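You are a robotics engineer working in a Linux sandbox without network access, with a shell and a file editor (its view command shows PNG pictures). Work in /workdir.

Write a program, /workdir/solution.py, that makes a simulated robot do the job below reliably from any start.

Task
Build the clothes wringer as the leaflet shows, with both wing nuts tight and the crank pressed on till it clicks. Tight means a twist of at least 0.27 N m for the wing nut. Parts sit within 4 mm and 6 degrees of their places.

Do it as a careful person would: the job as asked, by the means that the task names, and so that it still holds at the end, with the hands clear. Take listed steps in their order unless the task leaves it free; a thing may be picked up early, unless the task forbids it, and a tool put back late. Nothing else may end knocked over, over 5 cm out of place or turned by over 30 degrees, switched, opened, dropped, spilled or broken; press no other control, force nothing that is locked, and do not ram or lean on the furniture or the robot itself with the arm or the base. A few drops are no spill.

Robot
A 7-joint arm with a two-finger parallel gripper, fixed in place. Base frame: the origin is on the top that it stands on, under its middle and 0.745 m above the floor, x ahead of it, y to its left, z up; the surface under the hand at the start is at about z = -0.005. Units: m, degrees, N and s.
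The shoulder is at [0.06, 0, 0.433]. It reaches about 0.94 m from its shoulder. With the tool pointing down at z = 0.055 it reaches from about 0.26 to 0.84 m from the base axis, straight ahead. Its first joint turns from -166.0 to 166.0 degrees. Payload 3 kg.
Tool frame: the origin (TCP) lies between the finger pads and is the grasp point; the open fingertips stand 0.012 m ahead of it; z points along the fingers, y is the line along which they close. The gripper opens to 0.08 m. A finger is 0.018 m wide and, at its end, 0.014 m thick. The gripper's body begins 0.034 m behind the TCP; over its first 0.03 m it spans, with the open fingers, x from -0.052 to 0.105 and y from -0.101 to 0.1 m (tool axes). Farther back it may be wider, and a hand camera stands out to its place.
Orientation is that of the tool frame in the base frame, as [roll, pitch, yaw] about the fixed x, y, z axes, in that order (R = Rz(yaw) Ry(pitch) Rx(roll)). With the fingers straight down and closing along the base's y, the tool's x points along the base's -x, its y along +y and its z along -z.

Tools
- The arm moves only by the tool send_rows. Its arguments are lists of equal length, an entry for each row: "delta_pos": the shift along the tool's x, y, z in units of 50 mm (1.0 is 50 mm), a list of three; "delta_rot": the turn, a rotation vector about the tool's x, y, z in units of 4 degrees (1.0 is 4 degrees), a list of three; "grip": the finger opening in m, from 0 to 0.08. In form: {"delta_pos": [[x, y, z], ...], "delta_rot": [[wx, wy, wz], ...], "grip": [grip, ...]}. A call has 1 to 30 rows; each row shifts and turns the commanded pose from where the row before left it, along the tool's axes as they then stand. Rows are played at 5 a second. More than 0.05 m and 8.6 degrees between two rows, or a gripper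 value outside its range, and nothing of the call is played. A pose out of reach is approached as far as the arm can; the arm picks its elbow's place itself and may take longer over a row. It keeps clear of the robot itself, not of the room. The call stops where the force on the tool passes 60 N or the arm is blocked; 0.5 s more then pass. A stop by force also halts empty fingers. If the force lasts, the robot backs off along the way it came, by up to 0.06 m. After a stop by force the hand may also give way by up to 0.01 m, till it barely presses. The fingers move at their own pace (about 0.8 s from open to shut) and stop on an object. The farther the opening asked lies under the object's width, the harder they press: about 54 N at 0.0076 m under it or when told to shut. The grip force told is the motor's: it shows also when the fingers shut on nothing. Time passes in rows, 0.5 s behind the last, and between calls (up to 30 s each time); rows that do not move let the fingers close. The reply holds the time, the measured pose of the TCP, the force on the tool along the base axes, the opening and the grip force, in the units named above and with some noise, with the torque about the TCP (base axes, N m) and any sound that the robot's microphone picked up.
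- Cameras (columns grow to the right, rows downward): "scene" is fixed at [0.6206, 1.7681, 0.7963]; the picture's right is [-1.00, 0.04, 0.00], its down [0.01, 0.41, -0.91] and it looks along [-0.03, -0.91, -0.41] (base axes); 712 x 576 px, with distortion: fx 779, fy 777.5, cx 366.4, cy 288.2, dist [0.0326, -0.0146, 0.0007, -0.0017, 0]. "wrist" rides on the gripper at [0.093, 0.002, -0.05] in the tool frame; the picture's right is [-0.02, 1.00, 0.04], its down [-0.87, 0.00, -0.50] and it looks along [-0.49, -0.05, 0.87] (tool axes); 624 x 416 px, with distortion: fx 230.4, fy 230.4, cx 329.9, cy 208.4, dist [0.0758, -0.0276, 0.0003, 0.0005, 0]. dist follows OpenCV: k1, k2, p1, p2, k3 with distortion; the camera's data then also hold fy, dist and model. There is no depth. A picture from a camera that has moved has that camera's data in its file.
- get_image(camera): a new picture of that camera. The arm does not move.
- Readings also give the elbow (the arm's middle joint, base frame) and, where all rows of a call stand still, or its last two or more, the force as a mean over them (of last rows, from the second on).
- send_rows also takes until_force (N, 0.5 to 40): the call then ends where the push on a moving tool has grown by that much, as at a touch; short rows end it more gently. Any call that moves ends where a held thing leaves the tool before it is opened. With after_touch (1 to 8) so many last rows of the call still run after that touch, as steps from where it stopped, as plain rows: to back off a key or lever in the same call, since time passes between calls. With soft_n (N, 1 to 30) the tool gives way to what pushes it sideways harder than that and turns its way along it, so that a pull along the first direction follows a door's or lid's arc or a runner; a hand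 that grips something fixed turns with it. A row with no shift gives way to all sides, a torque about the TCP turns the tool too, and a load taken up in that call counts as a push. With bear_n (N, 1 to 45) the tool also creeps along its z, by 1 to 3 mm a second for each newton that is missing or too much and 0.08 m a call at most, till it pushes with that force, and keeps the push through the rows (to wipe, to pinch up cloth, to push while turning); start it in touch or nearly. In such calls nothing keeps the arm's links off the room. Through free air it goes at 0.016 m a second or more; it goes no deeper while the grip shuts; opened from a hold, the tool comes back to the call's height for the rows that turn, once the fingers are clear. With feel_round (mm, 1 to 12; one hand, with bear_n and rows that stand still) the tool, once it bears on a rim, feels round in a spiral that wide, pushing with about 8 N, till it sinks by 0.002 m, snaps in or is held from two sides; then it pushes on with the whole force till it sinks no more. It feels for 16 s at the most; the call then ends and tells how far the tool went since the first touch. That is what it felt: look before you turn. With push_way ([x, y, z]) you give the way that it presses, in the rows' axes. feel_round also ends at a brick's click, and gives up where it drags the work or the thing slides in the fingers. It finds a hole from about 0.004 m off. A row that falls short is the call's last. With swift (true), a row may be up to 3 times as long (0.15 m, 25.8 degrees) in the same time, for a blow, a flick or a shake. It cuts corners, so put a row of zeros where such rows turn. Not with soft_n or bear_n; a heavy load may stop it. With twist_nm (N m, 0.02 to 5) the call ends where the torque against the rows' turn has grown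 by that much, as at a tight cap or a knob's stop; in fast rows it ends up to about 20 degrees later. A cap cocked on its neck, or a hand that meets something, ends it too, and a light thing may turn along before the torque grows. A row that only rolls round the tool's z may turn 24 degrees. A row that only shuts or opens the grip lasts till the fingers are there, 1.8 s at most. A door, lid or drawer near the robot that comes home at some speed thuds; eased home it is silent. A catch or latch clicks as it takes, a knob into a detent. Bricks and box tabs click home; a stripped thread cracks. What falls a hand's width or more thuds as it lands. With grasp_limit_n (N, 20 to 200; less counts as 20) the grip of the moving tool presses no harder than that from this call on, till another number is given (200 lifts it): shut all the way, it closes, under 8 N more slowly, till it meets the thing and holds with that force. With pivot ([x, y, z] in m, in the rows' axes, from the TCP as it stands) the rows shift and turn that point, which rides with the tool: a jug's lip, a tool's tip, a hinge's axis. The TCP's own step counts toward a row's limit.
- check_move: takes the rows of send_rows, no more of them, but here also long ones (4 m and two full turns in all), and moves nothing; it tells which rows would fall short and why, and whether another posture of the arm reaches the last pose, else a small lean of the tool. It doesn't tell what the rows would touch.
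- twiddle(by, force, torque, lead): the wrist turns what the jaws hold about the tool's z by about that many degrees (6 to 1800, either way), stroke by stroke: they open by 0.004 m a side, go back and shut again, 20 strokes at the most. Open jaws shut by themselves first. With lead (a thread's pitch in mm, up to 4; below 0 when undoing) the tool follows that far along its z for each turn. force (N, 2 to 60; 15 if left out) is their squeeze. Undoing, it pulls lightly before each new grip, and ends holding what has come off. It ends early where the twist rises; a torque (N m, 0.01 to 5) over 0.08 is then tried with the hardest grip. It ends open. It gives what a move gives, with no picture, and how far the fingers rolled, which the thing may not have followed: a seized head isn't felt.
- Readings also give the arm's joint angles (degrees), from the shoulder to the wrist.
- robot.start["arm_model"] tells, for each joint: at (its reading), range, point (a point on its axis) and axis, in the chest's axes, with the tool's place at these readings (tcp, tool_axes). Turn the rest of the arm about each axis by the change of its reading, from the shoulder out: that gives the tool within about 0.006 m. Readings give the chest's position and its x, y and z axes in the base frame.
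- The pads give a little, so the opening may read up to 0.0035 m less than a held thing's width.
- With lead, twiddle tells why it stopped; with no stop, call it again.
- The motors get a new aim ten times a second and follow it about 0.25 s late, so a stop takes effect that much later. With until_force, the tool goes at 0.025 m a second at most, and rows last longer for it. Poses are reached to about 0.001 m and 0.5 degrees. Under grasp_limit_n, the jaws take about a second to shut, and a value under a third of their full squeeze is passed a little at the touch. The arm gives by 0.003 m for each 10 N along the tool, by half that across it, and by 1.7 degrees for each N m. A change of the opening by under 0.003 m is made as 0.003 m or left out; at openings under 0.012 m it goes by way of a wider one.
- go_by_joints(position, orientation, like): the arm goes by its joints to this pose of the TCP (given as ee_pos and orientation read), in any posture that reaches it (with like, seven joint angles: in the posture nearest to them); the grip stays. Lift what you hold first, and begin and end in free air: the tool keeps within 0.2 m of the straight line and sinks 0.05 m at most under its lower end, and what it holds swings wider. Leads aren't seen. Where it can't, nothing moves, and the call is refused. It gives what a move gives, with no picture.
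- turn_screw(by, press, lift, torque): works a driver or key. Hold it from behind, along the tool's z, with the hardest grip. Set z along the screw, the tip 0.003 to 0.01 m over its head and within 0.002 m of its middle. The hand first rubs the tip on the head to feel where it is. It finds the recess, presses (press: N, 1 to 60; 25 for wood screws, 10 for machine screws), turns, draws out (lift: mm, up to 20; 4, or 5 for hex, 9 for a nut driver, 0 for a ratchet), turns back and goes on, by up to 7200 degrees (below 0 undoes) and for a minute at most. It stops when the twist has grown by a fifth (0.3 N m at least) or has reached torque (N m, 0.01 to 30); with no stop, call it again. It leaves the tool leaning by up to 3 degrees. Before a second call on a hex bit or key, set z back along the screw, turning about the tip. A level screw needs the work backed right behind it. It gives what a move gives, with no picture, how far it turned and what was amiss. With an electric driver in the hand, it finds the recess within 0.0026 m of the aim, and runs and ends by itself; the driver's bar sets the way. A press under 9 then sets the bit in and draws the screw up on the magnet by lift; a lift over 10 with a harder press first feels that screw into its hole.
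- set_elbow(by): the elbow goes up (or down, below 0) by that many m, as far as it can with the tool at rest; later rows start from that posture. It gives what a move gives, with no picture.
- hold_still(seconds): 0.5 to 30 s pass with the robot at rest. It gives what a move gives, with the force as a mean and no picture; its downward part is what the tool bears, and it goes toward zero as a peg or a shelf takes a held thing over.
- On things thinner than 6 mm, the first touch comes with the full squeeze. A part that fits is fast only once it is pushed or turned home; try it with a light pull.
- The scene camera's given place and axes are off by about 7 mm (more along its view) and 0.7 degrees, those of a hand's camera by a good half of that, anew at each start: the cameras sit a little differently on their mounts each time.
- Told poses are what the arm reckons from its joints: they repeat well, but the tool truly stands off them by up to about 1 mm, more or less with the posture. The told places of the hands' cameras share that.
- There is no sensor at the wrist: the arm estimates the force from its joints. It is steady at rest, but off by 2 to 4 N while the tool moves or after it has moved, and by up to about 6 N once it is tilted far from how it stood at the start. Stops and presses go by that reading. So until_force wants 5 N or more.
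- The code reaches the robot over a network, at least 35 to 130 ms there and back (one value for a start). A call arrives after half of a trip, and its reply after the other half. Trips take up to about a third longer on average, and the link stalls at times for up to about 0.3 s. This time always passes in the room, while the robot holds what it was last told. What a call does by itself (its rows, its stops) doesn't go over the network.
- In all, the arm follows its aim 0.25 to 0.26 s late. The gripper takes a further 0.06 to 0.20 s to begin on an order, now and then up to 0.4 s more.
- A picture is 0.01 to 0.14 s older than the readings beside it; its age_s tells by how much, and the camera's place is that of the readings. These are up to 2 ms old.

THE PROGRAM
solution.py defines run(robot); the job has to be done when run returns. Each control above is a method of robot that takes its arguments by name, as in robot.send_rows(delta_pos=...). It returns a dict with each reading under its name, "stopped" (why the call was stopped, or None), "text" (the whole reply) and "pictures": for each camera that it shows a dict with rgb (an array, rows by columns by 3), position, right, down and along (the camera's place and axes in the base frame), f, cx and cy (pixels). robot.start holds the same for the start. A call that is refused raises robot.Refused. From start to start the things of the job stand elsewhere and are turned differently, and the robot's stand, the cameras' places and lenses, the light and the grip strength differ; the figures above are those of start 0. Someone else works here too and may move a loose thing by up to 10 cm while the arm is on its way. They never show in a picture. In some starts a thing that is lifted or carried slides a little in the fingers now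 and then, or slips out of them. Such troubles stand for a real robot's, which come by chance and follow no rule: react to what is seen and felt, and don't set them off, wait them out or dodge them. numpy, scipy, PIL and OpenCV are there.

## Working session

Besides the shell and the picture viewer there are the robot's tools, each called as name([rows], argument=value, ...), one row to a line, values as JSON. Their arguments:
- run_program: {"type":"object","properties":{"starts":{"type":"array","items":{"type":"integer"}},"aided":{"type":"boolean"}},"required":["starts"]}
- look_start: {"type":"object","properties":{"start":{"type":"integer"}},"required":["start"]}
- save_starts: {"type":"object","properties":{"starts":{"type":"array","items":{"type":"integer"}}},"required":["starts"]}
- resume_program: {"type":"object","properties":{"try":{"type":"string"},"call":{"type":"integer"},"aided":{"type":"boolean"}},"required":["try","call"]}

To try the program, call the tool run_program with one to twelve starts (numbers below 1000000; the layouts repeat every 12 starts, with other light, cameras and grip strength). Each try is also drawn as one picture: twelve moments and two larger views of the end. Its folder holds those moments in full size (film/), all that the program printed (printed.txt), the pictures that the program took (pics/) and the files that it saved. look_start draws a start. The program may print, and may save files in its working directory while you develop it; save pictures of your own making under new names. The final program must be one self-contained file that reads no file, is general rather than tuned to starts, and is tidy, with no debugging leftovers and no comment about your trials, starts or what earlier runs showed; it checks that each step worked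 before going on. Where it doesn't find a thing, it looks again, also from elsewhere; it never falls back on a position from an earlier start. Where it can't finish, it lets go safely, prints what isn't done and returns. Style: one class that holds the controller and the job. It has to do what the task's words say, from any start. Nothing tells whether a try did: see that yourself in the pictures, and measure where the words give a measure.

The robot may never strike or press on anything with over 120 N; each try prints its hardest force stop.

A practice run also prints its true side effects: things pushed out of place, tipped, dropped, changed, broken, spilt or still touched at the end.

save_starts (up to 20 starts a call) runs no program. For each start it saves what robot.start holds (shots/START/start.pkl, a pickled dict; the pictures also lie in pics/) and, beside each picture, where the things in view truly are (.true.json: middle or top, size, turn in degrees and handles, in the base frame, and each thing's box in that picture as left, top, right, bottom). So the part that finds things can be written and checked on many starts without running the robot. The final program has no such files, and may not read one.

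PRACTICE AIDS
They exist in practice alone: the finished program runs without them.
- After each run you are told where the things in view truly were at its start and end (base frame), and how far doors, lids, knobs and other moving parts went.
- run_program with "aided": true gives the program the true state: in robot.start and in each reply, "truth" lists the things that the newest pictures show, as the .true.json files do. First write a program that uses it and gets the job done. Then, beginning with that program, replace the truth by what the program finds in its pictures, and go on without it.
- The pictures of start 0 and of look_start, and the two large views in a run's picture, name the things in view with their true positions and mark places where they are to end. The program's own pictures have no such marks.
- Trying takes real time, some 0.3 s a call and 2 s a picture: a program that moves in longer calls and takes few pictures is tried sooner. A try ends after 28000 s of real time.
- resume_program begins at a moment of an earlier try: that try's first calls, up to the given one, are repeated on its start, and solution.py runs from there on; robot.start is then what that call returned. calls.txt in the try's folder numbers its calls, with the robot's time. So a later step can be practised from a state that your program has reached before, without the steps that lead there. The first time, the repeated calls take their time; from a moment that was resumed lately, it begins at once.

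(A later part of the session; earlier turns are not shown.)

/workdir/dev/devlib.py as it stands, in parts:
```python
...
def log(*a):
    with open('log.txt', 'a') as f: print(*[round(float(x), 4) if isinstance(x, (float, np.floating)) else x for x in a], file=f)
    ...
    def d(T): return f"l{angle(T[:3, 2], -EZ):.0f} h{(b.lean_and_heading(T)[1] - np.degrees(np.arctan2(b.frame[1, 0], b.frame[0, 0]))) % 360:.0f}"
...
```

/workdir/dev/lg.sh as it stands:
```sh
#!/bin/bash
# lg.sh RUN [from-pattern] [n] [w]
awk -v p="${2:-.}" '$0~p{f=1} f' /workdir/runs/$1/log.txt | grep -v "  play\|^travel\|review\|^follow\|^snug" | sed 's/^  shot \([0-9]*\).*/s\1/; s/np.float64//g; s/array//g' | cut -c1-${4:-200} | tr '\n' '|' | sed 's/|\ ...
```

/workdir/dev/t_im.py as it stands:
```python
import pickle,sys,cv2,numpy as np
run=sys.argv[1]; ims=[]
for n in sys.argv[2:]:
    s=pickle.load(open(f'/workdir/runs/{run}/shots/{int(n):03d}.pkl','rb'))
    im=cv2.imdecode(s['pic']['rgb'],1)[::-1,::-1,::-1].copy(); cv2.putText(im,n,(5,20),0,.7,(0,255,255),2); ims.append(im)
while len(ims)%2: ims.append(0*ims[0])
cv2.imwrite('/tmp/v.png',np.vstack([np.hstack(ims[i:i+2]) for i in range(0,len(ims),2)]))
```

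```bash
cd /workdir && bash dev/lg.sh 061_start325 "CHECK 10 " 60 200
```

```text
== CHECK 10 call 248 real 1025 cpu 91 sim 517.9
plan washer moves 1 cost 6.5 at [ 373.  -163.3    7.3] up [0. 0. 1.] l0 h265 > l0 h0 drop 5 w21 G[0.  0.  9.5] |s61|s62
inspect washer 0.71 (0.63, 0.71, 0.39) moved [-0.3  0.1 -0. ] 0.0 TRUE[-0.8  0.6  0.4] tilt 0
took washer width 20.5 18.0 [ 0.7  2.4 -0.5] 26.0|s63
hold washer 11.7 [ 2.6 -0.   4.7] [ 0.1 36.5  0. ] [0.33, 0.45] TRUE[-0.6  0.4  0.9] tilt 0 TRUE[-2.3  0.4 -4.1] tilt 0
SLID
REPLAN True True True|s64
hold washer 0.0 [0. 0. 0.] [-0.1  0.   0. ] [0.39, 0.37] TRUE[-0.5  0.8 -4.6] tilt 36 TRUE[-0.5  0.8 -4.7] tilt 36
left 2.6 of 11.0 [0. 0. 0.] TRUE[-0.1  0.5 -5.1] tilt 36|s65
seen washer 1 [0.22, 0.16, 0.17] [ 0.6 -0.8 -1.4] 0.7 merit 0.04 seat TRUE[  0.    0.8 -12.7] tilt 36|s66|s67
seen washer 3 [0.14, 0.18, 0.17] [-0.9  0.3 14. ] 0.0 merit 0.11 seat TRUE[  0.    0.8 -12.7] tilt 36
NOT SEATED
LOST washer|s68|s69|s70|s71|s72|s73
SEEK washer 6 []|s74
seen washer 1 [0.0, 0.0, 0.0] [0. 0. 0.] 0.0 merit 0.0 seat TRUE[  0.    0.8 -12.7] tilt 36|s75|s76
seen washer 3 [0.13, 0.15, 0.15] [-0.   0.5 -2.3] 0.4 merit 0.03 seat TRUE[  0.    0.8 -12.7] tilt 36
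NOT SEATED
LOST washer|s77|s78|s79|s80|s81|s82
SEEK washer 6 []|s83|s84|s85|s86|s87|s88|s89|s90|s91|s92|s93|s94
SEEK washer 12 []
plan washer moves 1 cost 6.6 at [370.1 -92.5   7.3] up [0. 0. 1.] l8 h273 > l8 h240 drop 7 w21 G[1.1 0.  9.4] |s95|s96
inspect washer 0.73 (0.62, 0.64, 0.23) moved [-0.3 -0.  -0. ] 0.0 TRUE[0.  0.2 0.5] tilt 0
took washer width 20.5 19.1 [-0.   0.2 -0.1] 26.3|s97
hold washer 0.1 [-0.   0.  -0.1] [0.  0.1 0. ] [0.39, 0.4] TRUE[0.  0.4 0.8] tilt 1 TRUE[-0.   0.4  0.9] tilt 1
left -0.5 of 9.0 [0. 0. 0.] TRUE[0.1 0.7 0.8] tilt 1|s98
seen washer 1 [0.55, 0.53, 0.53] [-0.4 -0.4  2.3] 0.3 merit 0.21 seat TRUE[-0.6  0.   0.3] tilt 0
== CHECK 11 call 346 real 1213 cpu 111 sim 700.2|s99|s100|s101|s102|s103|s104|s105|s106|s107|s108|s109|s110
SEEK washer 12 []
NO PLAN washer|s111|s112|s113|s114|s115|s116|s117|s118|s119|s120|s121|s122|s123
SEEK washer 13 [((0.37), ([ 192.6, -104.6,    7.1])), ((0.3), ([-320.9, -128.1,    6.9]))]
plan washer moves 1 cost 8.4 at [ 192.6 -104.6    7.1] up [ 0. -0.  1.] l0 h356 > l0 h0 drop 1 w21 G[ 0.  0. 14.] |s124|s125
inspect washer 0.29 (0.11, 0.16, 0.09) moved [ 4.  -1.9 -4.9] 20.1 TRUE[  88.4  -86.1 -143.6] tilt 0
LOST washer|s126|s127|s128|s129
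SEEK washer 4 [((0.36), ([ 364.2, -165.2,    6.7])), ((0.33), ([364.6, -91.4,   6.3]))]
plan washer moves 2 cost 19.8 at [ 364.2 -165.2    6.7] up [ 0.3 -0.3  0.9] l19 h248 > l30 h259 drop 0 w21 G[-0.7  0.  16.2] |s130|s131
inspect washer 0.08 (0.08, 0.19, 0.14) moved [-0.7  0.5  0.6] 23.0 TRUE[ 264.4 -144.7 -138.4] tilt 0
LOST washer|s132|s133|s134|s135
SEEK washer 4 [((0.48), ([ 372.7, -168.8,   -3.7])), ((0.35), ([ 372.3, -167.9,   -2.5])), ((0.32), ([ 195. , -159.3,    6.7]))]|s136|s137|s138
EXAMINE washer 3
inspect washer 0.26 (0.21, 0.48, 0.34) moved [-0.  -1.   1.8] 2.2 TRUE[ 271.5 -147.7 -147.6] tilt 0
LOST washer
NO PLAN washer|s139|s140|s141|s142
SEEK washer 4 [((0.38), ([371.4, -86.9,  -2.5])), ((0.33), ([ 201. , -160.4,    2.1])), ((0.33), ([ 194.4, -159.3,    6.3]))]|s143|s144|s145
EXAMINE washer 3
inspect washer 0.35 (0.26, 0.56, 0.21) moved [0. 0. 0.] 0.0 TRUE[ 270.9  -66.7 -148.3] tilt 0
plan nut moves 1 cost 10.5 at [328.2 -56.7   6.9] up [-0.  1.  0.] l52 h345 > l29 h79 drop 0 w37 G[ 0.   8.9 21.2] |s146|s147
inspect nut 0.74 (0.51, 0.91, 0.01) moved [ 1.7  1.  -0.1] 2.5 
took nut width 36.5 0.0 [ 1.5 -0.1 -0.9] 39.9
TAKE FAILED|s148|s149|s150
EXAMINE nut 3
inspect nut 0.01 (0.04, 0.0, 0.02) moved [ 0.7 -0.1  0. ] 7.8 
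LOST nut|s151|s152|s153|s154
SEEK nut 4 [((0.77), ([302.5, -80.5,   6.8]))]
plan nut moves 1 cost 10.9 at [302.5 -80.5   6.8] up [ 0.3 -0.9 -0. ] l20 h284 > l20 h277 drop 0 w36 G[ 2.6 -8.5 19.8] |s155|s156
inspect nut 0.8 (0.57, 0.92, 0.0) moved [-0.2 -0.1  0. ] 0.6 
took nut width 35.7 33.4 [ 0.5 -1.  -1. ] 55.1|s157
hold nut 0.3 [-0.1 -0.1 -0.2] [ 0.1  0.  -0.1] [0.49, 0.53]  
NO PLAN washer
DRAG washer None
LOST washer|s158|s159|s160|s161
```

```bash
cd /workdir && bash dev/lg.sh 061_start335 "CHECK 13 " 24 200
```

```text
== CHECK 13 call 497 real 1805 cpu 144 sim 1014.5
plan nut moves 2 cost 20.4 at [366.2   9.1   7. ] up [0. 1. 0.] l20 h341 > l52 h245 drop 0 w37 G[ 0.   8.8 15.5] |s111|s112
inspect nut 0.83 (0.39, 0.84, 0.06) moved [ 1.8  1.2 -0.2] 18.3 
plan nut moves 2 cost 20.4 at [365.4   7.1   6.9] up [ 0.3 -0.9 -0. ] l20 h341 > l53 h288 drop 0 w36 G[ 2.5 -8.5 15.5] |s113|s114
inspect nut 0.83 (0.59, 0.95, 0.0) moved [-0.1  0.2 -0. ] 0.3 
took nut width 36.3 33.9 [ 0.2  0.  -0.9] 61.6|s115
hold nut 0.4 [-0.1 -0.  -0.2] [ 0.4  0.1 -0.2] [0.57, 0.6]  
plan nut moves 1 cost 6.1 at [296.  -39.5  -0.5] up [0. 0. 1.] l0 h5 > l0 h360 drop 0 w15 G[ 0.   0.  13.9] |s116|s117
inspect nut 0.88 (0.66, 0.89, 0.0) moved [-1.   0.7  0.2] 1.9 
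took nut width 14.7 14.0 [-0.5 -0.5  0. ] 62.5
SOUND 529 ['heard: thud']
DROPPED nut 0.0 0.014|s118|s119|s120|s121|s122|s123
SEEK nut 6 []|s124
seen nut 1 [0.0, 0.0, 0.0] [0. 0. 0.] 0.0 merit 0.0 seat |s125|s126
seen nut 3 [0.12, 0.15, 0.16] [-0.9  0.2 -5.9] 3.0 merit 0.05 seat 
NOT SEATED
LOST nut|s127|s128|s129|s130
SEEK nut 4 [((0.35), ([ -27.2, -101.5,    7.7]))]|s131|s132|s133|s134|s135|s136|s137|s138|s139|s140|s141|s142|s143
SEEK nut 13 []
NO PLAN nut|s144|s145|s146|s147|s148|s149|s150|s151|s152|s153|s154|s155
SEEK nut 12 [((0.32), ([600.8,   1.6,  -3.9]))]|s156|s157|s158
EXAMINE nut 3
inspect nut 0.09 (0.04, 0.41, 0.36) moved [-4.4 -4.5  1.6] 17.3 
LOST nut
```

```bash
cd /workdir && python dev/t_im.py 061_start325 63 64 66 67 && cp /tmp/v.png /tmp/v1.png; python dev/t_im.py 061_start335 118 119 120 121 122 123; grep -B6 -A1 "^DROPPED nut" runs/061_start335/log.txt | cut -c1-220; grep -B7 -A1 "^DROPPED washer" runs/061_start335/log.txt | cut -c1-150
```

```text
  play 9  at [ 179.2 -139.2  103.1] err [ 0.2 -1.   0.3] 0.12 [1.8, -1.7, 1.9] open 0.014 q [16.0, 46.0, 30.0, 112.0, -40.0, 34.0, -72.0] 
travel [-102.3 -139.9  142.7] [150, 190] False
  play 14  at [-102.3 -139.2  142.9] err [-0.4 -0.5  0.2] 0.19 [2.3, -0.4, 1.6] open 0.014 q [-2.0, 53.0, 30.0, 88.0, -33.0, 48.0, -104.0] 
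travel [-102.3   20.7  192.9] [150, 220] False
SOUND 529 ['heard: thud']
  play 9  at [-101.7   -6.4  200.7] err [15.  22.6  2.7] 0.17 [2.9, -0.2, 2.7] open 0.0 q [-19.0, 32.0, 36.0, 118.0, -29.0, 39.0, -109.0] stopped in row 6: the held thing left the tool; the commanded pose is now the meas
DROPPED nut 0.0 0.014
travel [-101.7  -51.5  149.5] [208, 190] False
  play 2 {'until_force': 9} at [ 376.3 -172.    16.6] err [ 0.4 -0.1  0.7] 0.29 [0.9, 0.3, 1.9] open 0.0333 q [61.0, 56.0, 4.0, 99.0, -8.0, 26.0, 11.0
  play 2 {'grasp_limit_n': 30} at [ 376.3 -172.1   16.6] err [0.5 0.  0.7] 0.23 [1.0, 0.3, 2.0] open 0.0196 q [61.0, 56.0, 4.0, 99.0, -8.0, 26.0, 11.0
took washer width 20.9 19.6 [-0.1  2.6 -0.3] 27.8
  play 6  at [ 376.  -172.4   42.2] err [0.9 0.  1.3] 0.23 [0.3, 0.1, 1.5] open 0.0196 q [60.0, 52.0, 5.0, 101.0, -8.0, 27.0, 11.0] 
travel [101.7 -20.7 188.2] [110, 220] False
SOUND 304 ['heard: thud']
  play 17  at [147.9 -46.3 194.2] err [-23.3  47.4   1. ] 14.51 [-0.1, -0.1, 0.1] open 0.0 q [19.0, 19.0, 21.0, 135.0, -14.0, 28.0, -79.0] stopped in 
DROPPED washer 0.0 0.0196
travel [148.  -76.6 124.6] [220, 190] False
--
  play 6  at [180.7 -63.5  35.8] err [ 0.5 -0.8 -0.3] 0.0 [1.1, 0.0, 0.8] open 0.0185 q [50.0, 43.0, -2.0, 125.0, 8.0, 12.0, 68.0] 
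travel [ 180.  -139.9  102.8] [190, 110] False
  play 30  at [ 179.7 -140.   102.9] err [ 0.2 -0.1  0.1] 0.45 [2.1, -0.8, 1.7] open 0.0185 q [22.0, 43.0, 24.0, 112.0, -33.0, 31.0, -76.0] 
  play 1  at [ 179.9 -140.   103.2] err [0.1 0.  0.4] 0.28 [2.6, -0.2, 2.2] open 0.0185 q [22.0, 43.0, 24.0, 112.0, -33.0, 31.0, -76.0] 
travel [-101.9 -139.9  142.7] [150, 150] False
SOUND 345 ['heard: thud']
  play 12  at [ 131.5 -140.3  143.1] err [-191.5  133.6    0.4] 0.11 [-0.2, 1.0, 0.9] open 0.0 q [16.0, 40.0, 27.0, 112.0, -30.0, 35.0, -84.0] stopped
DROPPED washer 0.0 0.0185
travel [ 131.5 -140.5  124.7] [150, 131] False
```

View /tmp/v1.png

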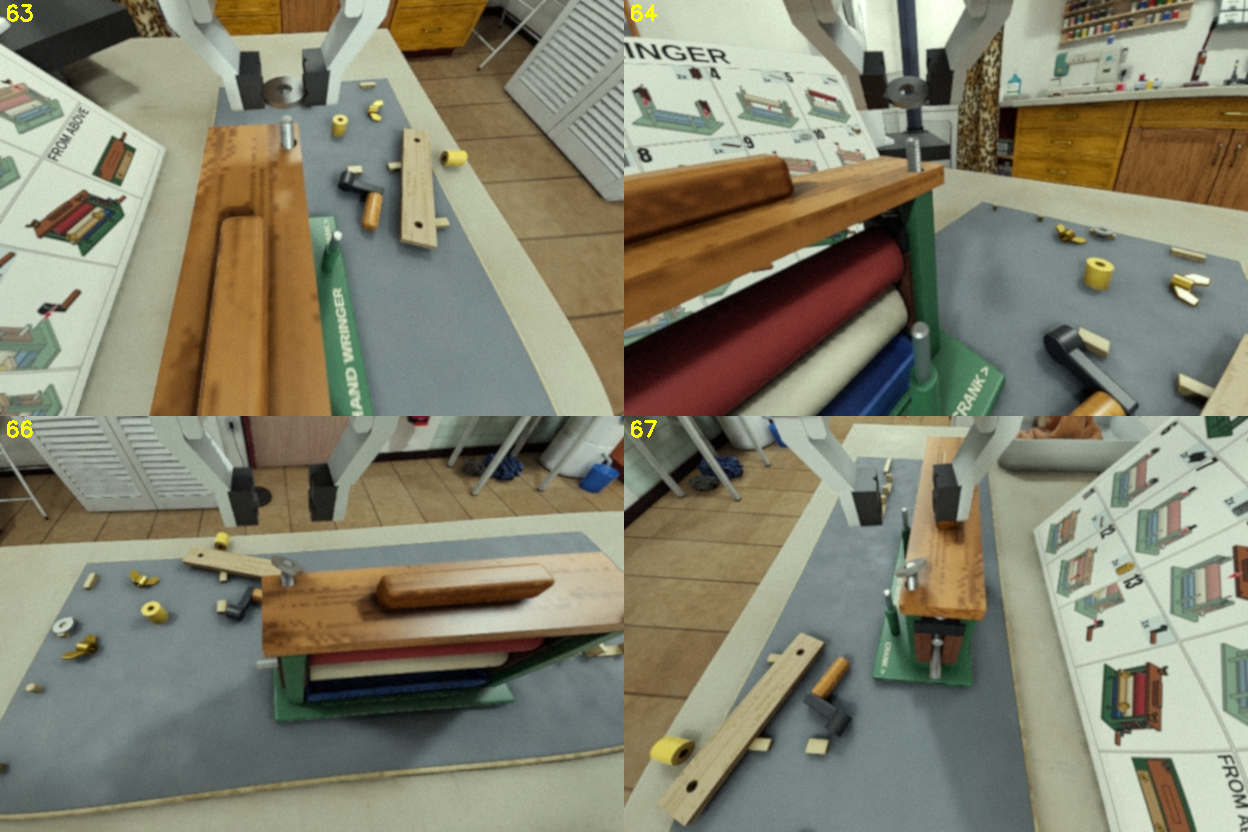

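View /tmp/v.png

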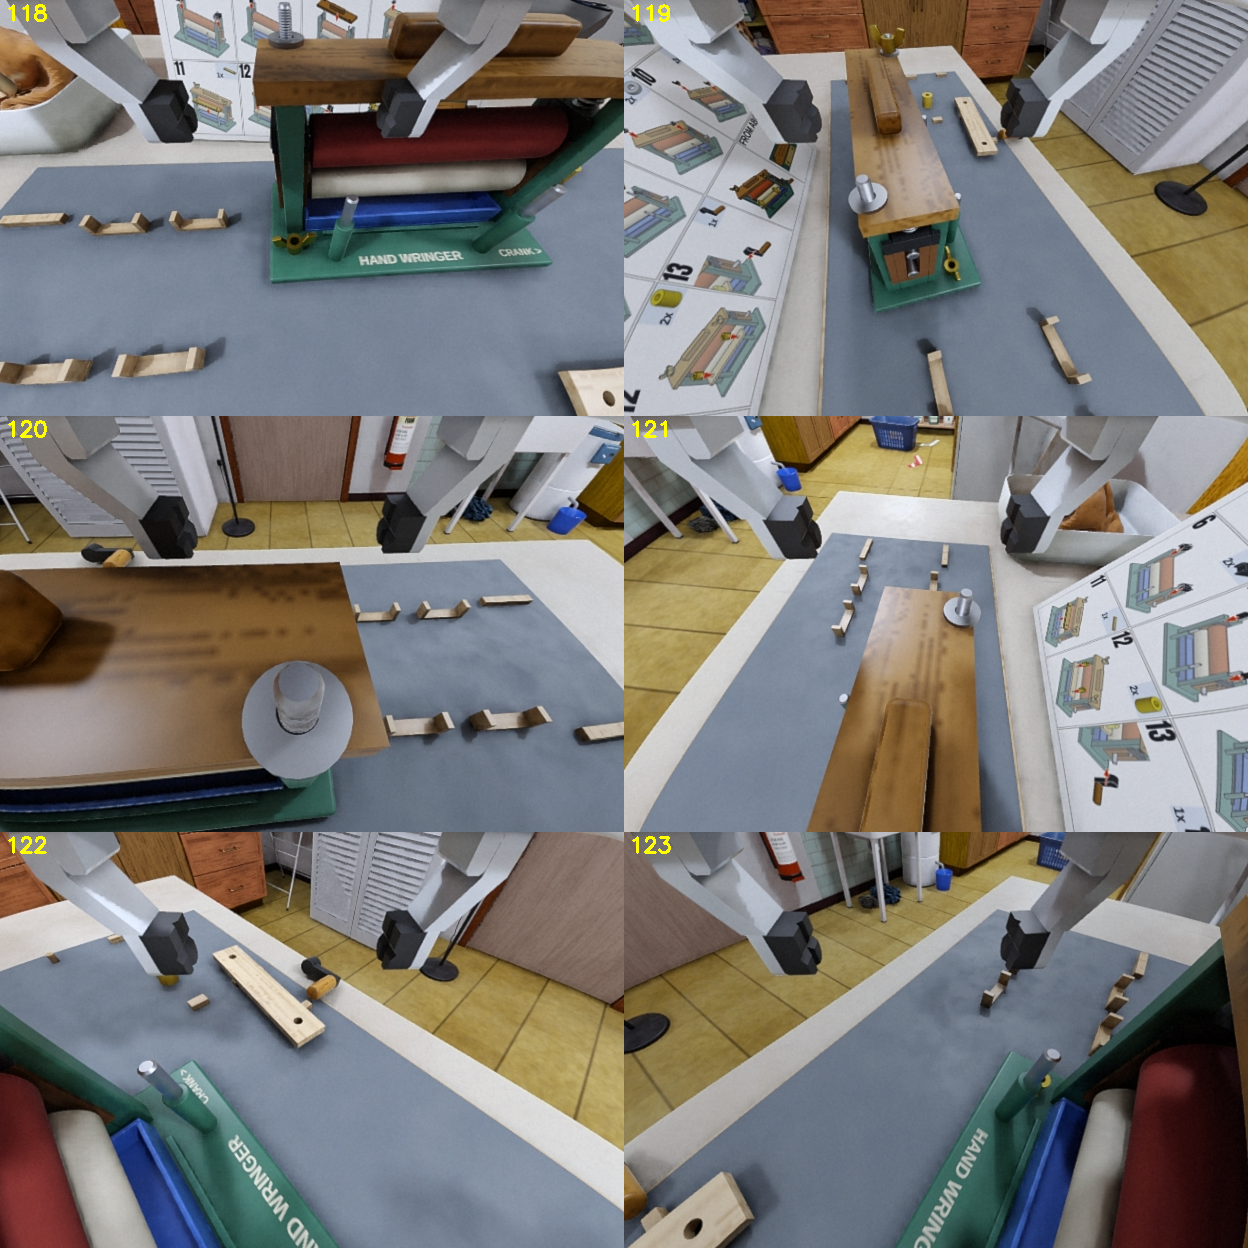

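```bash
cd /workdir && python dev/t_im.py 061_start323 159 160 189 192; cat src/d_find.py; grep -n "def frame_shape" -A22 src/b_shapes.py;  grep -n "def crank_shape" -A8 src/b_shapes.py; grep -n "def covered" -A16 src/c_vision.py
```

```text
def calibrate(views, frame, scale, lens, sigmas):
    """Fits the frame's pose, the kit's size and the true seat of the hand's camera to the frame and the pads."""
    spreads = np.r_[[20 * MM] * 3, np.radians([0.02, 0.02, 10]), [3 * MM] * 3, np.radians([0.25] * 3), 0.02]
    hold = np.diag(spreads ** -2.0)
    for sigma in sigmas:
        s, rows = solid(*frame_shape(), step=4, scale=scale), []
        for view in views:
            view.T = view.told @ lens
            whole = Record(**{**vars(view), "free": np.ones_like(view.free)})
            marks, along = pad_marks(view.opening)
            pads = edge_pixels(whole, apply(view.tool, marks), along @ view.tool[:3, :3].T)
            for seen, faint, fixed in ((outline(s, frame, view), 12, 1), (pads, 30, 0)):
                if len(seen[0]):
                    e = edge_terms(view, *seen, sigma, faint)
                    arm, sight, axes = e.points - frame[:3, 3], e.points - view.T[:3, 3], view.T[:3, :3]
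                    rows.append((np.c_[e.gain * fixed, np.cross(arm, e.gain) * fixed, -e.gain @ axes,
                                       -np.cross(sight, e.gain) @ axes, np.sum(arm * e.gain, 1) * fixed],
                                 e.place, e.trust))
        J, place, trust = (np.vstack(column) for column in zip(*rows))
        gone = np.r_[0, 0, 0, rotvec(swing(EZ, frame[:3, 2])), lens[:3, 3], rotvec(lens), 0]
        x = np.zeros(13)
        for _ in range(6):
            weight, offset = match_steps(place, trust, J @ x, sigma)
            weight = weight / sigma ** 2
            x = np.linalg.solve((J.T * weight) @ J + hold, J.T @ (weight * offset) - hold @ gone)
        frame = shift(x[:3]) @ about(frame[:3, 3], pose(rotation(x[3:6]), 0)) @ frame
        lens, scale = lens @ pose(rotation(x[9:12]), x[6:9]), scale * (1 + x[12])
    for view in views:
        view.T = view.told @ lens
    return frame, scale, lens


def views_of(place, radius, views, count=5):
    """The nearest views that show most of a ball."""
    rim = place + np.array([EX, EY, -EX, -EY, 0 * EZ]) * min(radius * 0.7, 0.025)
    shown = [v for v in views
             if in_sight(v, project(v, rim)).sum() >= 4 and norm(v.T[:3, 3] - place) < 0.35 + 2 * radius]
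    return sorted(shown, key=lambda v: norm(v.T[:3, 3] - place))[:count]


def polish(s, starts, views, others, worth):
    """The pose of most worth reached from the given ones, also by tipping the best of them or sliding it along."""
    def fitted(T):
        T = refine(s, T, views, (2.5, 2, 1.5, 1, 0.7), others)
        return worth(T), T

    best = max(map(fitted, starts), key=lambda found: found[0])
    for _ in range(3):
        T = best[1]
        arms = np.ptp(s.corners, axis=0)
        tipped = [T @ about(s.middle, turn(axis, sign * min(16, 0.9 / np.delete(arms, k).max())))
                  for k, axis in enumerate(np.eye(3)) for sign in SIDES]
        along = np.outer(np.linspace(-0.2, 0.2, 61) * arms.max(), T[:3, arms.argmax()])
        slid = best_shift(s, T, views, along, 2, others, 300)[1]
        other = max(map(fitted, tipped + [slid]), key=lambda found: found[0])
        settled, best = other[0] < best[0] + 0.015, max(best, other, key=lambda found: found[0])
        if settled:
            break
    return best[1]


def resting(s, down):
    """The pose of a solid that lies over the origin with the given direction down."""
    T = swing(down, -EZ)
    return shift(-np.r_[apply(T, s.middle)[:2], apply(T, s.corners)[:, 2].min()]) @ T


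def rough_poses(kind, place, views, others, reach, floors):
    """Scored poses, best first, of a part that rests near a place on one of the floors (heights)."""
    s, found = kind.solid, []
    step = 4 * MM if kind.large else 2 * MM
    shifts = grid(reach, step, floors)
    leaning = [(unit([0, 1, -1]), 360)] if kind.large and len(kind.rests) > 1 else []
    for down, period in kind.rests + leaning:
        lying = resting(s, down)
        for heading in range(0, period, 5 if kind.large else 12):
            T = shift(place * [1, 1, 0] + EZ * np.mean(floors)) @ turn(EZ, heading) @ lying
            found.append(best_shift(s, T, views, shifts - EZ * np.mean(floors), 3 if kind.large else 2, others, 40))
    return sorted(found, key=lambda f: -f[0])


def nearest_rest(kind, T):
    """The direction that would point down if the part lay in the rest that is nearest to its pose."""
    downs = [down for down, _ in kind.rests]
    if kind.tube or "roller" in kind.name:
        downs = [unit(-T[2, :3] * (np.abs(down) if down[2] else 1 - EZ)) for down in downs]
    return T[:3, :3] @ max(downs + [down * [-1, -1, 1] for down in downs], key=lambda down: -T[2, :3] @ down)


def sight_frame(view):
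    """The rough pose of the frame, the green thing on the table, in one view; None if it doesn't show."""
    s = solid(*frame_shape(), step=5)
    r, g, b = np.moveaxis(np.log(cv2.GaussianBlur(view.rgb.astype(np.float32), (0, 0), 1) + 8), 2, 0)
    eye, places = view.T[:3, 3], []
    for green, blue in ((0.3, -0.08), (0.3, 0.08), (0.18, 0.0), (0.4, 0.25)):
        _, _, stats, centres = cv2.connectedComponentsWithStats(((g - r > green) & (b - g < blue)).astype(np.uint8))
        for k in np.argsort(-stats[1:, 4])[:4] + 1:
            ray = view.T[:3, :3] @ camera_rays(view, centres[k])[0]
            place = (eye + ray * (0.04 - eye[2]) / ray[2]) * [1, 1, 0.1]
            new = all(norm(place - other) > 0.04 for other in places)
            if new and ray[2] < 0 and 0.3 < norm(place) < 0.85 and stats[k, 4] > 80:
                places.append(place)
    shifts = grid(0.11, 0.006)
    rough = sorted((best_shift(s, shift(place) @ turn(EZ, a), [view], shifts, 3, most=150)
                    for place in places for a in range(0, 360, 4)), key=lambda f: -f[0])
    fits = [refine(s, best_shift(s, T, [view], shifts / 3, 3, most=150)[1], [view], (5, 4, 3, 2, 1.3),
                   slack=(np.eye(3), (50, 50, 3, 0.02, 0.02, 30))) for _, T in rough[:12]]
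    score, frame = max(((support(s, T, [view]), T) for T in fits), key=lambda f: f[0], default=(0, None))
    return frame if score > 0.33 else None
17:def frame_shape():
18-    pieces = [box(-125.6, 125.6, -71.3, 42.7, 3, 10.2)]
19-    for s in SIDES:
20-        pieces += [box(s * 95.95, s * 110.3, t * 14.65, t * 27.2, 10.2, POST_TOP) for t in SIDES]
21-        pieces += [box(s * 95.95, s * 110.3, -14.65, 14.65, 10.2, SILL_TOP),
22-                   rod(3.7, POST_TOP, STUD_TOP, s * POST_X, -s * STUD_Y, 12),
23-                   rod(6.1, 10.2, PIN_FOOT, s * PIN_X, PIN_Y, 12), rod(3.5, PIN_FOOT, PIN_TOP, s * PIN_X, PIN_Y, 12)]
24-    return pieces, []
25-
26-
27-def rests_shape():
28-    """The battens, chocks and pegs on the kit's board."""
29-    spots = [(-357.7, 9.7, 28.4, 4.9), (-357.7, -133.1, 28.4, 4.9), (109.6, -176.6, 4.7, 20.7),
30-             (195.5, -176.6, 4.7, 20.7), (193.6, -109.8, 5.5, 9.4), (381.9, -95.7, 3.7, 13.3),
31-             (381.9, -171.7, 3.7, 13.3)]
32-    chocks = [box(x + a, x + b, y - 6, y + 6, BOARD_TOP, top) for x in (-198.5, -270.1) for y in (-4.8, -119.6)
33-              for a, b, top in ((-26, -21.9, 17.8), (-21.9, 21.9, 3), (21.9, 26, 17.8))]
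34-    return (chocks + [box(x - a, x + a, y - b, y + b, BOARD_TOP, BATTEN_TOP) for x, y, a, b in spots]
35-            + [rod(3.7, BOARD_TOP, 10.5, 381.9, y, 12) for y in (54, -19.4)]), []
36-
37-
38-def pan_shape():
39-    walls = [box(-91.3, 91.3, s * 24.3, s * 26.8, 0, 20.8) for s in SIDES]
83:def crank_shape():
84-    return ([rod(9.7, 0, 18.9), box(6, 44, -6.1, 6.1, 8.6, 18.9), rod(8.37, 18.9, 63.8, 37)],
85-            [(circle(5, 0, sides=12), -EZ)])
86-
87-
88-def finger_shape():
89-    """A shut finger in tool axes: the tip with its pad, the slanted shank and the root."""
90-    return [box(-8.7, 8.7, 0, 14.5, -6, 12), box(-10.5, 10.5, 12, 26.4, -36, -23),
91-            np.vstack([box(-8.7, 8.7, 8, 15.5, -6.1, -6), box(-10.5, 10.5, 19, 26.4, -23, -22.9)])], []
206:def covered(view, things):
207-    """The pixels that any of the (solid, pose) pairs covers."""
208-    key = b"".join(T.tobytes() for _, T in things)
209-    if view.maps.get("things") != key:
210-        view.maps.update(things=key, covered=np.any([silhouette(view, s, T, 2) for s, T in things], axis=0))
211-    return view.maps["covered"]
212-
213-
214-def ramp(value, low, high):
215-    return np.clip((value - low) / (high - low), 0, 1)
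216-
217-
218-def colour_map(view, colour):
219-    """How much each pixel looks like the colour (0 to 1), judged against the grey of the kit's board."""
220-    if colour not in view.maps:
221-        r, g, b = np.moveaxis(np.log(cv2.GaussianBlur(view.rgb.astype(np.float32), (0, 0), 0.8) + 8) - view.grey, 2, 0)
222-        red, yellow = r - g, g - b
```

View /tmp/v.png

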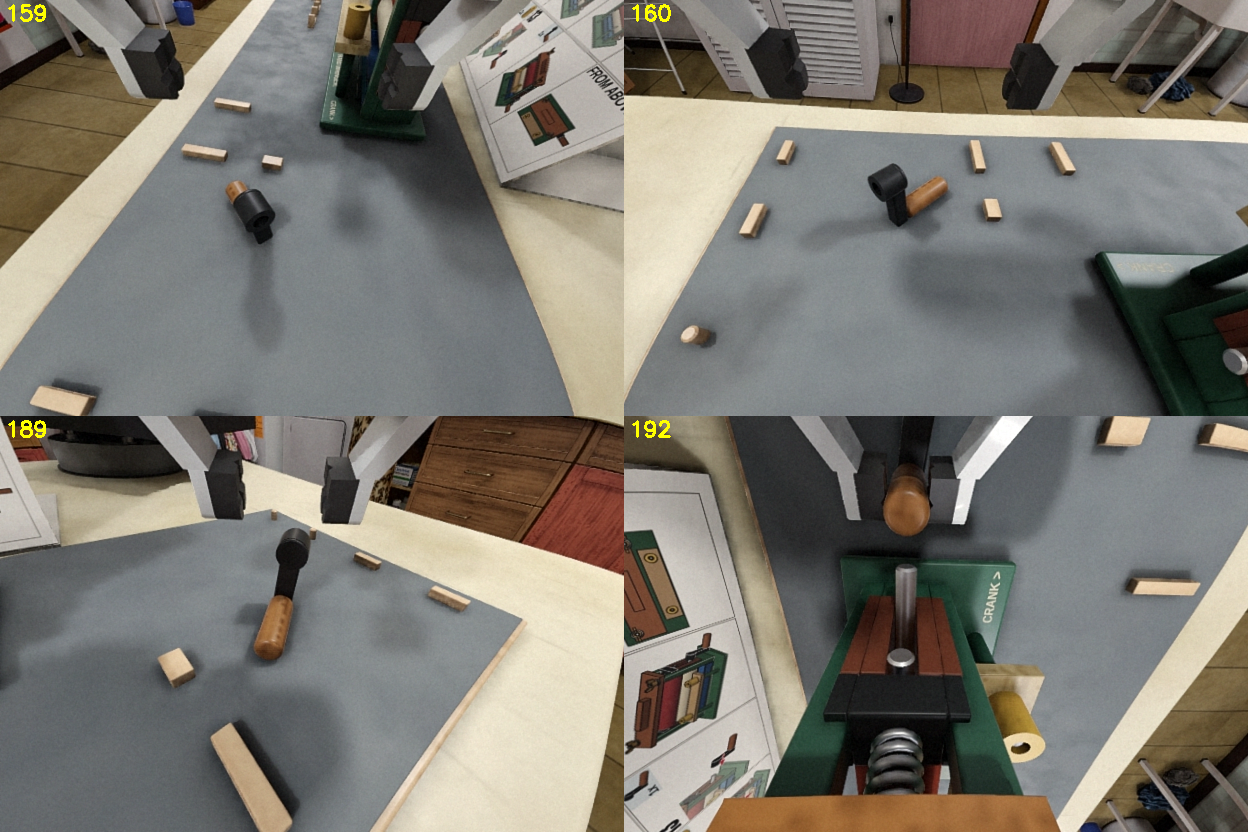

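```bash
cd /workdir && grep -B1 "^SLID" runs/04[4-9]*/log.txt runs/05[1-6]*/log.txt runs/061*/log.txt | grep "hold \(washer\|guide\|nut\|block\)" | sed 's/runs.//; s/.log.txt-hold//' | cut -c1-170; cat > /tmp/h.py <<'E'
import re,glob,collections,numpy as np
D=collections.defaultdict(list)
for f in glob.glob('/workdir/runs/0[4-6]*/log.txt'):
    if int(f.split('/')[-2][:3])<44: continue
    for l in open(f):
        m=re.match(r'hold ([a-z ]+) [\d.]+ .*\] \[([\d.]+(?:, [\d.]+)+)\]',l)
        if m: D[m[1]].append((max(map(float,m[2].split(','))),f.split('/')[-2]))
for k,v in D.items(): v.sort(); print(k,len(v),[(a,b[:3]+b[9:]) for a,b in v[:7]],v[len(v)//2][0])
E
python /tmp/h.py
```

```text
044_start63 guide 3.2 [ 0.4 -0.1 -0.6] [ 0.1  8.8 -0.1] [0.25, 0.44, 0.44] TRUE[-2.1 -3.8 -0.6] tilt 172 TRUE[-1.5 -2.9 -0.7] tilt 172
047_start85 nut 4.5 [-1.9 -0.1  2.6] [ -0.1 -15.7  -0. ] [0.18, 0.23]  
047_start88 guide 4.5 [ 3.1 -0.  -1.6] [ 0.   8.9 -0. ] [0.31, 0.57, 0.57] TRUE[ 0.3 -1.7  0.4] tilt 99 TRUE[ 0.1 -0.1  1.8] tilt 99
049_start204 guide 4.6 [-2.6  0.1  3.6] [-0.2 -1.  -0.1] [0.19, 0.57, 0.57] TRUE[-0.1  0.3  4.3] tilt 2 TRUE[-0.  -0.3 -0.1] tilt 2
049_start206 washer 2.5 [-1.4  0.   1.8] [ 0.  -1.4 -0. ] [0.48, 0.66] TRUE[-0.6 -0.   0.4] tilt 0 TRUE[-2.1 -0.  -1.4] tilt 0
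049_start206 nut 2.3 [-0.   0.   2.3] [ 0.2 -0.4 -0.2] [0.26, 0.52]  
049_start210 block 1.6 [-0.9 -0.1 -1.1] [ 0.1 -0.4 -0.3] [0.33, 0.5] TRUE[-0.3  0.3 -1.1] tilt 0 TRUE[-0.4 -0.7 -0.2] tilt 0
052_start309 washer 2.3 [ 1.5 -0.   1.5] [-0.  1. -0.] [0.03, 0.42] TRUE[0.6 0.5 3.2] tilt 0 TRUE[-0.9  0.5  1.7] tilt 0
052_start311 block 3.4 [0.1 0.1 1.8] [-0.1  5.   0. ] [0.31, 0.43] TRUE[-0.1  0.4  1.1] tilt 5 TRUE[-0.   0.4 -0.5] tilt 5
052_start314 guide 2.0 [-1.6 -0.  -1.1] [ 0.1 -1.9  0.1] [0.32, 0.5, 0.5] TRUE[ 0.6  0.5 -0.1] tilt 0 TRUE[ 1.  -1.   0.1] tilt 0
052_start315 block 2.6 [-1.1 -0.1  1.5] [ 0.  -1.9 -0.1] [0.31, 0.44] TRUE[-0.5  0.1  1.2] tilt 2 TRUE[-0.5  0.1 -0.6] tilt 2
052_start315 washer 2.3 [-1.3  0.   1.8] [-0.  -0.5 -0. ] [0.14, 0.5] TRUE[-0.4  1.1  1.6] tilt 1 TRUE[-0.8  0.2 -0.4] tilt 1
052_start315 nut 1.5 [-1.   0.1 -0.3] [-0.3  1.4  0.2] [0.49, 0.61]  
052_start322 washer 4.1 [-2.2 -0.   2.7] [ 0.  -3.9  0. ] [0.19, 0.54] TRUE[-1.8 -1.9 -0.2] tilt 0 TRUE[-2.5 -3.3 -3.2] tilt 0
056_start313 washer 2.9 [-1.4  0.   2.5] [0.  0.1 0. ] [0.02, 0.44] TRUE[-1.   0.8  1.9] tilt 0 TRUE[ 0.4  0.8 -0.6] tilt 0
056_start325 block 1.6 [-1.2  0.  -1.1] [ 0.  -0.2 -0. ] [0.24, 0.36] TRUE[-0.4  0.5 -1.1] tilt 0 TRUE[-0.4 -0.6 -0. ] tilt 0
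056_start326 washer 1.5 [-1.5 -0.  -0.1] [-0.  -1.4 -0. ] [0.45, 0.56] TRUE[1.1 0.3 0.4] tilt 0 TRUE[-0.3  0.3  0.3] tilt 0
056_start328 block 3.6 [-1.2 -0.   1.2] [-0.  -5.8  0.1] [0.32, 0.46] TRUE[-0.4 -0.1  1.4] tilt 6 TRUE[-0.4 -0.1  0.1] tilt 6
061_start325 washer 11.7 [ 2.6 -0.   4.7] [ 0.1 36.5  0. ] [0.33, 0.45] TRUE[-0.6  0.4  0.9] tilt 0 TRUE[-2.3  0.4 -4.1] tilt 0
061_start330 block 7.1 [ 0.9 -0.1  5.2] [ 0.1 -7.7 -0.1] [0.17, 0.54] TRUE[0.4 0.6 4.9] tilt 6 TRUE[-0.4  0.  -0.4] tilt 6
061_start336 guide 1.7 [1.2 0.  0.9] [ 0.  -0.5  0. ] [0.15, 0.57, 0.57] TRUE[ 0.4 -1.9  0.1] tilt 0 TRUE[ 0.4 -0.3 -0.3] tilt 0
pan 165 [(0.49, '04794'), (0.51, '04794'), (0.56, '061336'), (0.56, '061336'), (0.57, '049204'), (0.57, '052315'), (0.57, '052315')] 0.63
fork 186 [(0.48, '056326'), (0.5, '04460'), (0.5, '04462'), (0.5, '049204'), (0.5, '051311'), (0.51, '04470'), (0.51, '04471')] 0.58
drive roller 148 [(0.3, '052320'), (0.31, '051304'), (0.34, '049206'), (0.34, '051304'), (0.34, '052315'), (0.34, '056311'), (0.34, '056327')] 0.4
top roller 149 [(0.35, '051304'), (0.35, '051304'), (0.35, '052150'), (0.35, '052309'), (0.36, '051150'), (0.36, '052150'), (0.36, '052309')] 0.42
block 185 [(0.3, '052322'), (0.31, '052316'), (0.33, '04460'), (0.34, '04784'), (0.34, '04788'), (0.34, '056332'), (0.35, '04471')] 0.45
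bar 190 [(0.3, '052150'), (0.35, '051150'), (0.37, '051150'), (0.38, '056331'), (0.39, '04470'), (0.39, '04470'), (0.4, '04470')] 0.5
washer 149 [(0.35, '04462'), (0.36, '052309'), (0.36, '052322'), (0.36, '056326'), (0.37, '051307'), (0.37, '052307'), (0.38, '056325')] 0.54
crank 237 [(0.13, '04465'), (0.13, '061323'), (0.13, '061323'), (0.15, '04786'), (0.15, '061323'), (0.16, '061323'), (0.17, '04786')] 0.41
nut 320 [(0.23, '04785'), (0.27, '04787'), (0.29, '04795'), (0.31, '04460'), (0.36, '04792'), (0.37, '052322'), (0.37, '056326')] 0.54
shelf 146 [(0.58, '058323'), (0.6, '059323'), (0.6, '060323'), (0.6, '061323'), (0.61, '04460'), (0.61, '052309'), (0.61, '052309')] 0.68
guide 162 [(0.38, '04463'), (0.39, '04463'), (0.4, '04985'), (0.42, '04463'), (0.43, '051302'), (0.43, '051303'), (0.44, '04463')] 0.54
```

```bash
cd /workdir && grep -E "^hold crank.*\[0\.[012][0-9]?, 0\.([01][0-9]?|2[0-6]?)\]" runs/04[4-9]*/log.txt runs/05[1-6]*/log.txt | sed 's/runs.//; s/.log.txt.hold//' | cut -c1-170; sed -n 218,235p src/c_vision.py; grep -n "def silhouette" -A14 src/c_vision.py; grep -n "^def solid" -A45 src/a_geom.py
```

```text
044_start65 crank 0.0 [ 0. -0. -0.] [-0. -0. -0.] [0.1, 0.13] TRUE[1.4 0.  2.2] tilt 92 TRUE[1.4 0.  2.2] tilt 92
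047_start84 crank 0.3 [-0.1 -0.1  0.1] [0.2 0.2 0.1] [0.22, 0.24] TRUE[-13.7   9.6 -19. ] tilt 90 TRUE[-13.7   9.7 -18.9] tilt 90
047_start84 crank 10.1 [-5.8 -0.  -7.3] [-0.  -8.7  0.1] [0.16, 0.24] TRUE[2.1 0.6 0.5] tilt 87 TRUE[-0.  -0.4  3.4] tilt 87
047_start84 crank 0.1 [-0.  -0.  -0.1] [ 0.1 -0.   0. ] [0.21, 0.23] TRUE[-0.3 -0.6  3.1] tilt 95 TRUE[-0.3 -0.6  3.2] tilt 95
047_start84 crank 27.6 [-8.3 -0.   3. ] [  0. -26.   0.] [0.09, 0.21] TRUE[-2.5 -0.6  1.7] tilt 90 TRUE[-2.9 -6.3  8.2] tilt 90
047_start84 crank 0.2 [ 0.1 -0.1 -0. ] [ 0.2  0.1 -0. ] [0.21, 0.23] TRUE[-3.1 -2.   9.9] tilt 64 TRUE[-3.  -2.   9.9] tilt 64
047_start86 crank 0.0 [-0.  0. -0.] [-0.  0.  0.] [0.12, 0.15] TRUE[ 1.9  2.1 -2.6] tilt 77 TRUE[ 1.9  2.1 -2.6] tilt 77
047_start86 crank 0.0 [-0.  0. -0.] [ 0. -0. -0.] [0.09, 0.17] TRUE[ 1.  -1.4  1.7] tilt 89 TRUE[ 1.  -1.4  1.7] tilt 89
056_start328 crank 0.0 [ 0. -0. -0.] [-0.  0. -0.] [0.05, 0.17] TRUE[ 3.  3. -0.] tilt 12 TRUE[ 3.  3. -0.] tilt 12
056_start328 crank 58.8 [ 5.4  0.3 -8.5] [-0.4 49.1  0.2] [0.05, 0.23] TRUE[ 2.4  3.3 -0.8] tilt 12 TRUE[-17.5   3.4 -11.1] tilt 12
def colour_map(view, colour):
    """How much each pixel looks like the colour (0 to 1), judged against the grey of the kit's board."""
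    if colour not in view.maps:
        r, g, b = np.moveaxis(np.log(cv2.GaussianBlur(view.rgb.astype(np.float32), (0, 0), 0.8) + 8) - view.grey, 2, 0)
        red, yellow = r - g, g - b
        warm, plain = red + yellow, ramp(np.abs(red) + np.abs(yellow), 0.4, 0.25)
        black, brown = ramp(g, -0.45, -0.85) * plain, ramp(red, 0.1, 0.18) * ramp(warm, 0.24, 0.36)
        slope = cv2.magnitude(*(cv2.Sobel(view.tone[..., 0], -1, dx, 1 - dx) for dx in (1, 0)))
        busy = ramp(cv2.medianBlur(cv2.convertScaleAbs(slope, alpha=2.5), 11).astype(np.float32), 30, 130)
        pale, steel = ramp(g, 0.1, 0.3) * view.board, busy * plain * ramp(g, -1.2, -0.6)
        found = {"blue": ramp(warm, -0.15, -0.35), "red": ramp(red, 0.28, 0.42),
                 "brown": brown * ramp(red, 0.6, 0.45), "yellow": ramp(yellow - red, 0.15, 0.4),
                 "brass": ramp(yellow, 0.25, 0.45) * ramp(yellow - red, 0.05, 0.25),
                 "wood": ramp(warm + 0.12 * view.board, 0.24, 0.34) * ramp(warm, 0.7, 0.55) * ramp(g, -0.5, -0.2),
                 "black": black, "black and brown": np.maximum(black, brown), "pale": pale, "steel": steel,
                 "steel and pale": np.maximum(steel, pale * ramp(warm, 0.3, 0.2))}[colour]
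        view.maps[colour] = (found * 255).astype(np.uint8)
    return view.maps[colour]
186:def silhouette(view, s, T, grow=0):
187-    """The pixels that a solid at pose T covers."""
188-    mask = np.zeros(view.free.shape, np.uint8)
189-    for piece in s.pieces:
190-        corners = apply(T, piece)
191-        if np.all((corners - view.T[:3, 3]) @ view.T[:3, 2] > 5 * MM):
192-            rim = cv2.convexHull(np.round(project(view, corners) * 8).astype(np.int32))
193-            cv2.fillConvexPoly(mask, rim, 1, shift=3)
194-            if grow:
195-                cv2.polylines(mask, [rim], True, 1, 2 * grow, shift=3)
196-    return mask > 0
197-
198-
199-def blind_spot(view, s, T):
200-    """The pixels that a solid covers which reaches back past the camera."""
126:def solid(pieces, holes=(), step=2.5, scale=1.0):
127-    """A solid from the corners of its pieces and the rims of its holes (mm), with points along its edges."""
128-    planes, edges, count = [], [], 0
129-    for corners in pieces:
130-        hull = ConvexHull(corners)
131-        faces = hull.equations
132-        planes.append(faces[np.unique(faces.round(4) + 0.0, axis=0, return_index=True)[1]])
133-        for f, (triangle, beside) in enumerate(zip(hull.simplices + count, hull.neighbors)):
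134-            for k, g in enumerate(beside):
135-                if f < g and faces[f, :3] @ faces[g, :3] < 0.9999:
136-                    edges.append((triangle[k - 1], triangle[k - 2], faces[f, :3], faces[g, :3], False))
137-        count += len(corners)
138-    for rim, normal in holes:
139-        edges += [(count + k, count + (k + 1) % len(rim), normal, normal, True) for k in range(len(rim))]
140-        count += len(rim)
141-    corners = np.vstack(list(pieces) + [rim for rim, _ in holes])
142-    first, second, left, right, drawn = (np.array(column) for column in zip(*edges))
143-    counts = np.maximum(1, np.round(np.linalg.norm(corners[second] - corners[first], axis=1) / step)).astype(int)
144-    edge = np.repeat(np.arange(len(edges)), counts)
145-    share = np.concatenate([(np.arange(n) + 0.5) / n for n in counts])[:, None]
146-    size = scale * MM
147-    a, b = corners[first[edge]] * size, corners[second[edge]] * size
148-    points, along, left, right = a + (b - a) * share, unit(b - a), left[edge], right[edge]
149-    s = Record(planes=np.vstack(planes) * [1, 1, 1, size], corners=np.vstack(pieces) * size,
150-               pieces=[p * size for p in pieces], starts=np.cumsum([0] + [len(p) for p in planes[:-1]]))
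151-    s.middle, s.half = (s.corners.min(0) + s.corners.max(0)) / 2, np.ptp(s.corners, axis=0) / 2
152-    s.radius, s.pattern = np.linalg.norm(s.corners - s.middle, axis=1).max(), None
153-    filled = sum(distance(s, points + 0.2 * MM * (np.cos(t) * left + np.sin(t) * np.cross(along, left))) < 0
154-                 for t in (np.arange(16) + 0.5) * np.pi / 8)
155-    smooth = (np.sum(left * right, 1) > 0.85) & ~drawn[edge]
156-    keep = drawn[edge] | np.where(smooth, filled <= 8, (filled != 8) & (filled < 15))
157-    s.points, s.along, s.left, s.right, s.smooth = (v[keep] for v in (points, along, left, right, smooth))
158-    s.src = (first[edge][keep], second[edge][keep], share[keep])  # DEV
159-    return s
160-
161-
162-def distance(s, points):
163-    """Signed distance of points from a solid, a little short of the truth near its edges."""
164-    heights = s.planes[:, :3] @ points.T + s.planes[:, 3:]
165-    return np.min([h.max(0) for h in np.split(heights, s.starts[1:])], axis=0)
166-
167-
168-def gap(a, b, limit):
169-    """The distance between two (solid, pose) pairs, where it is under the limit."""
170-    least = limit
171-    for (s, S), (t, T) in ((a, b), (b, a)):
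```

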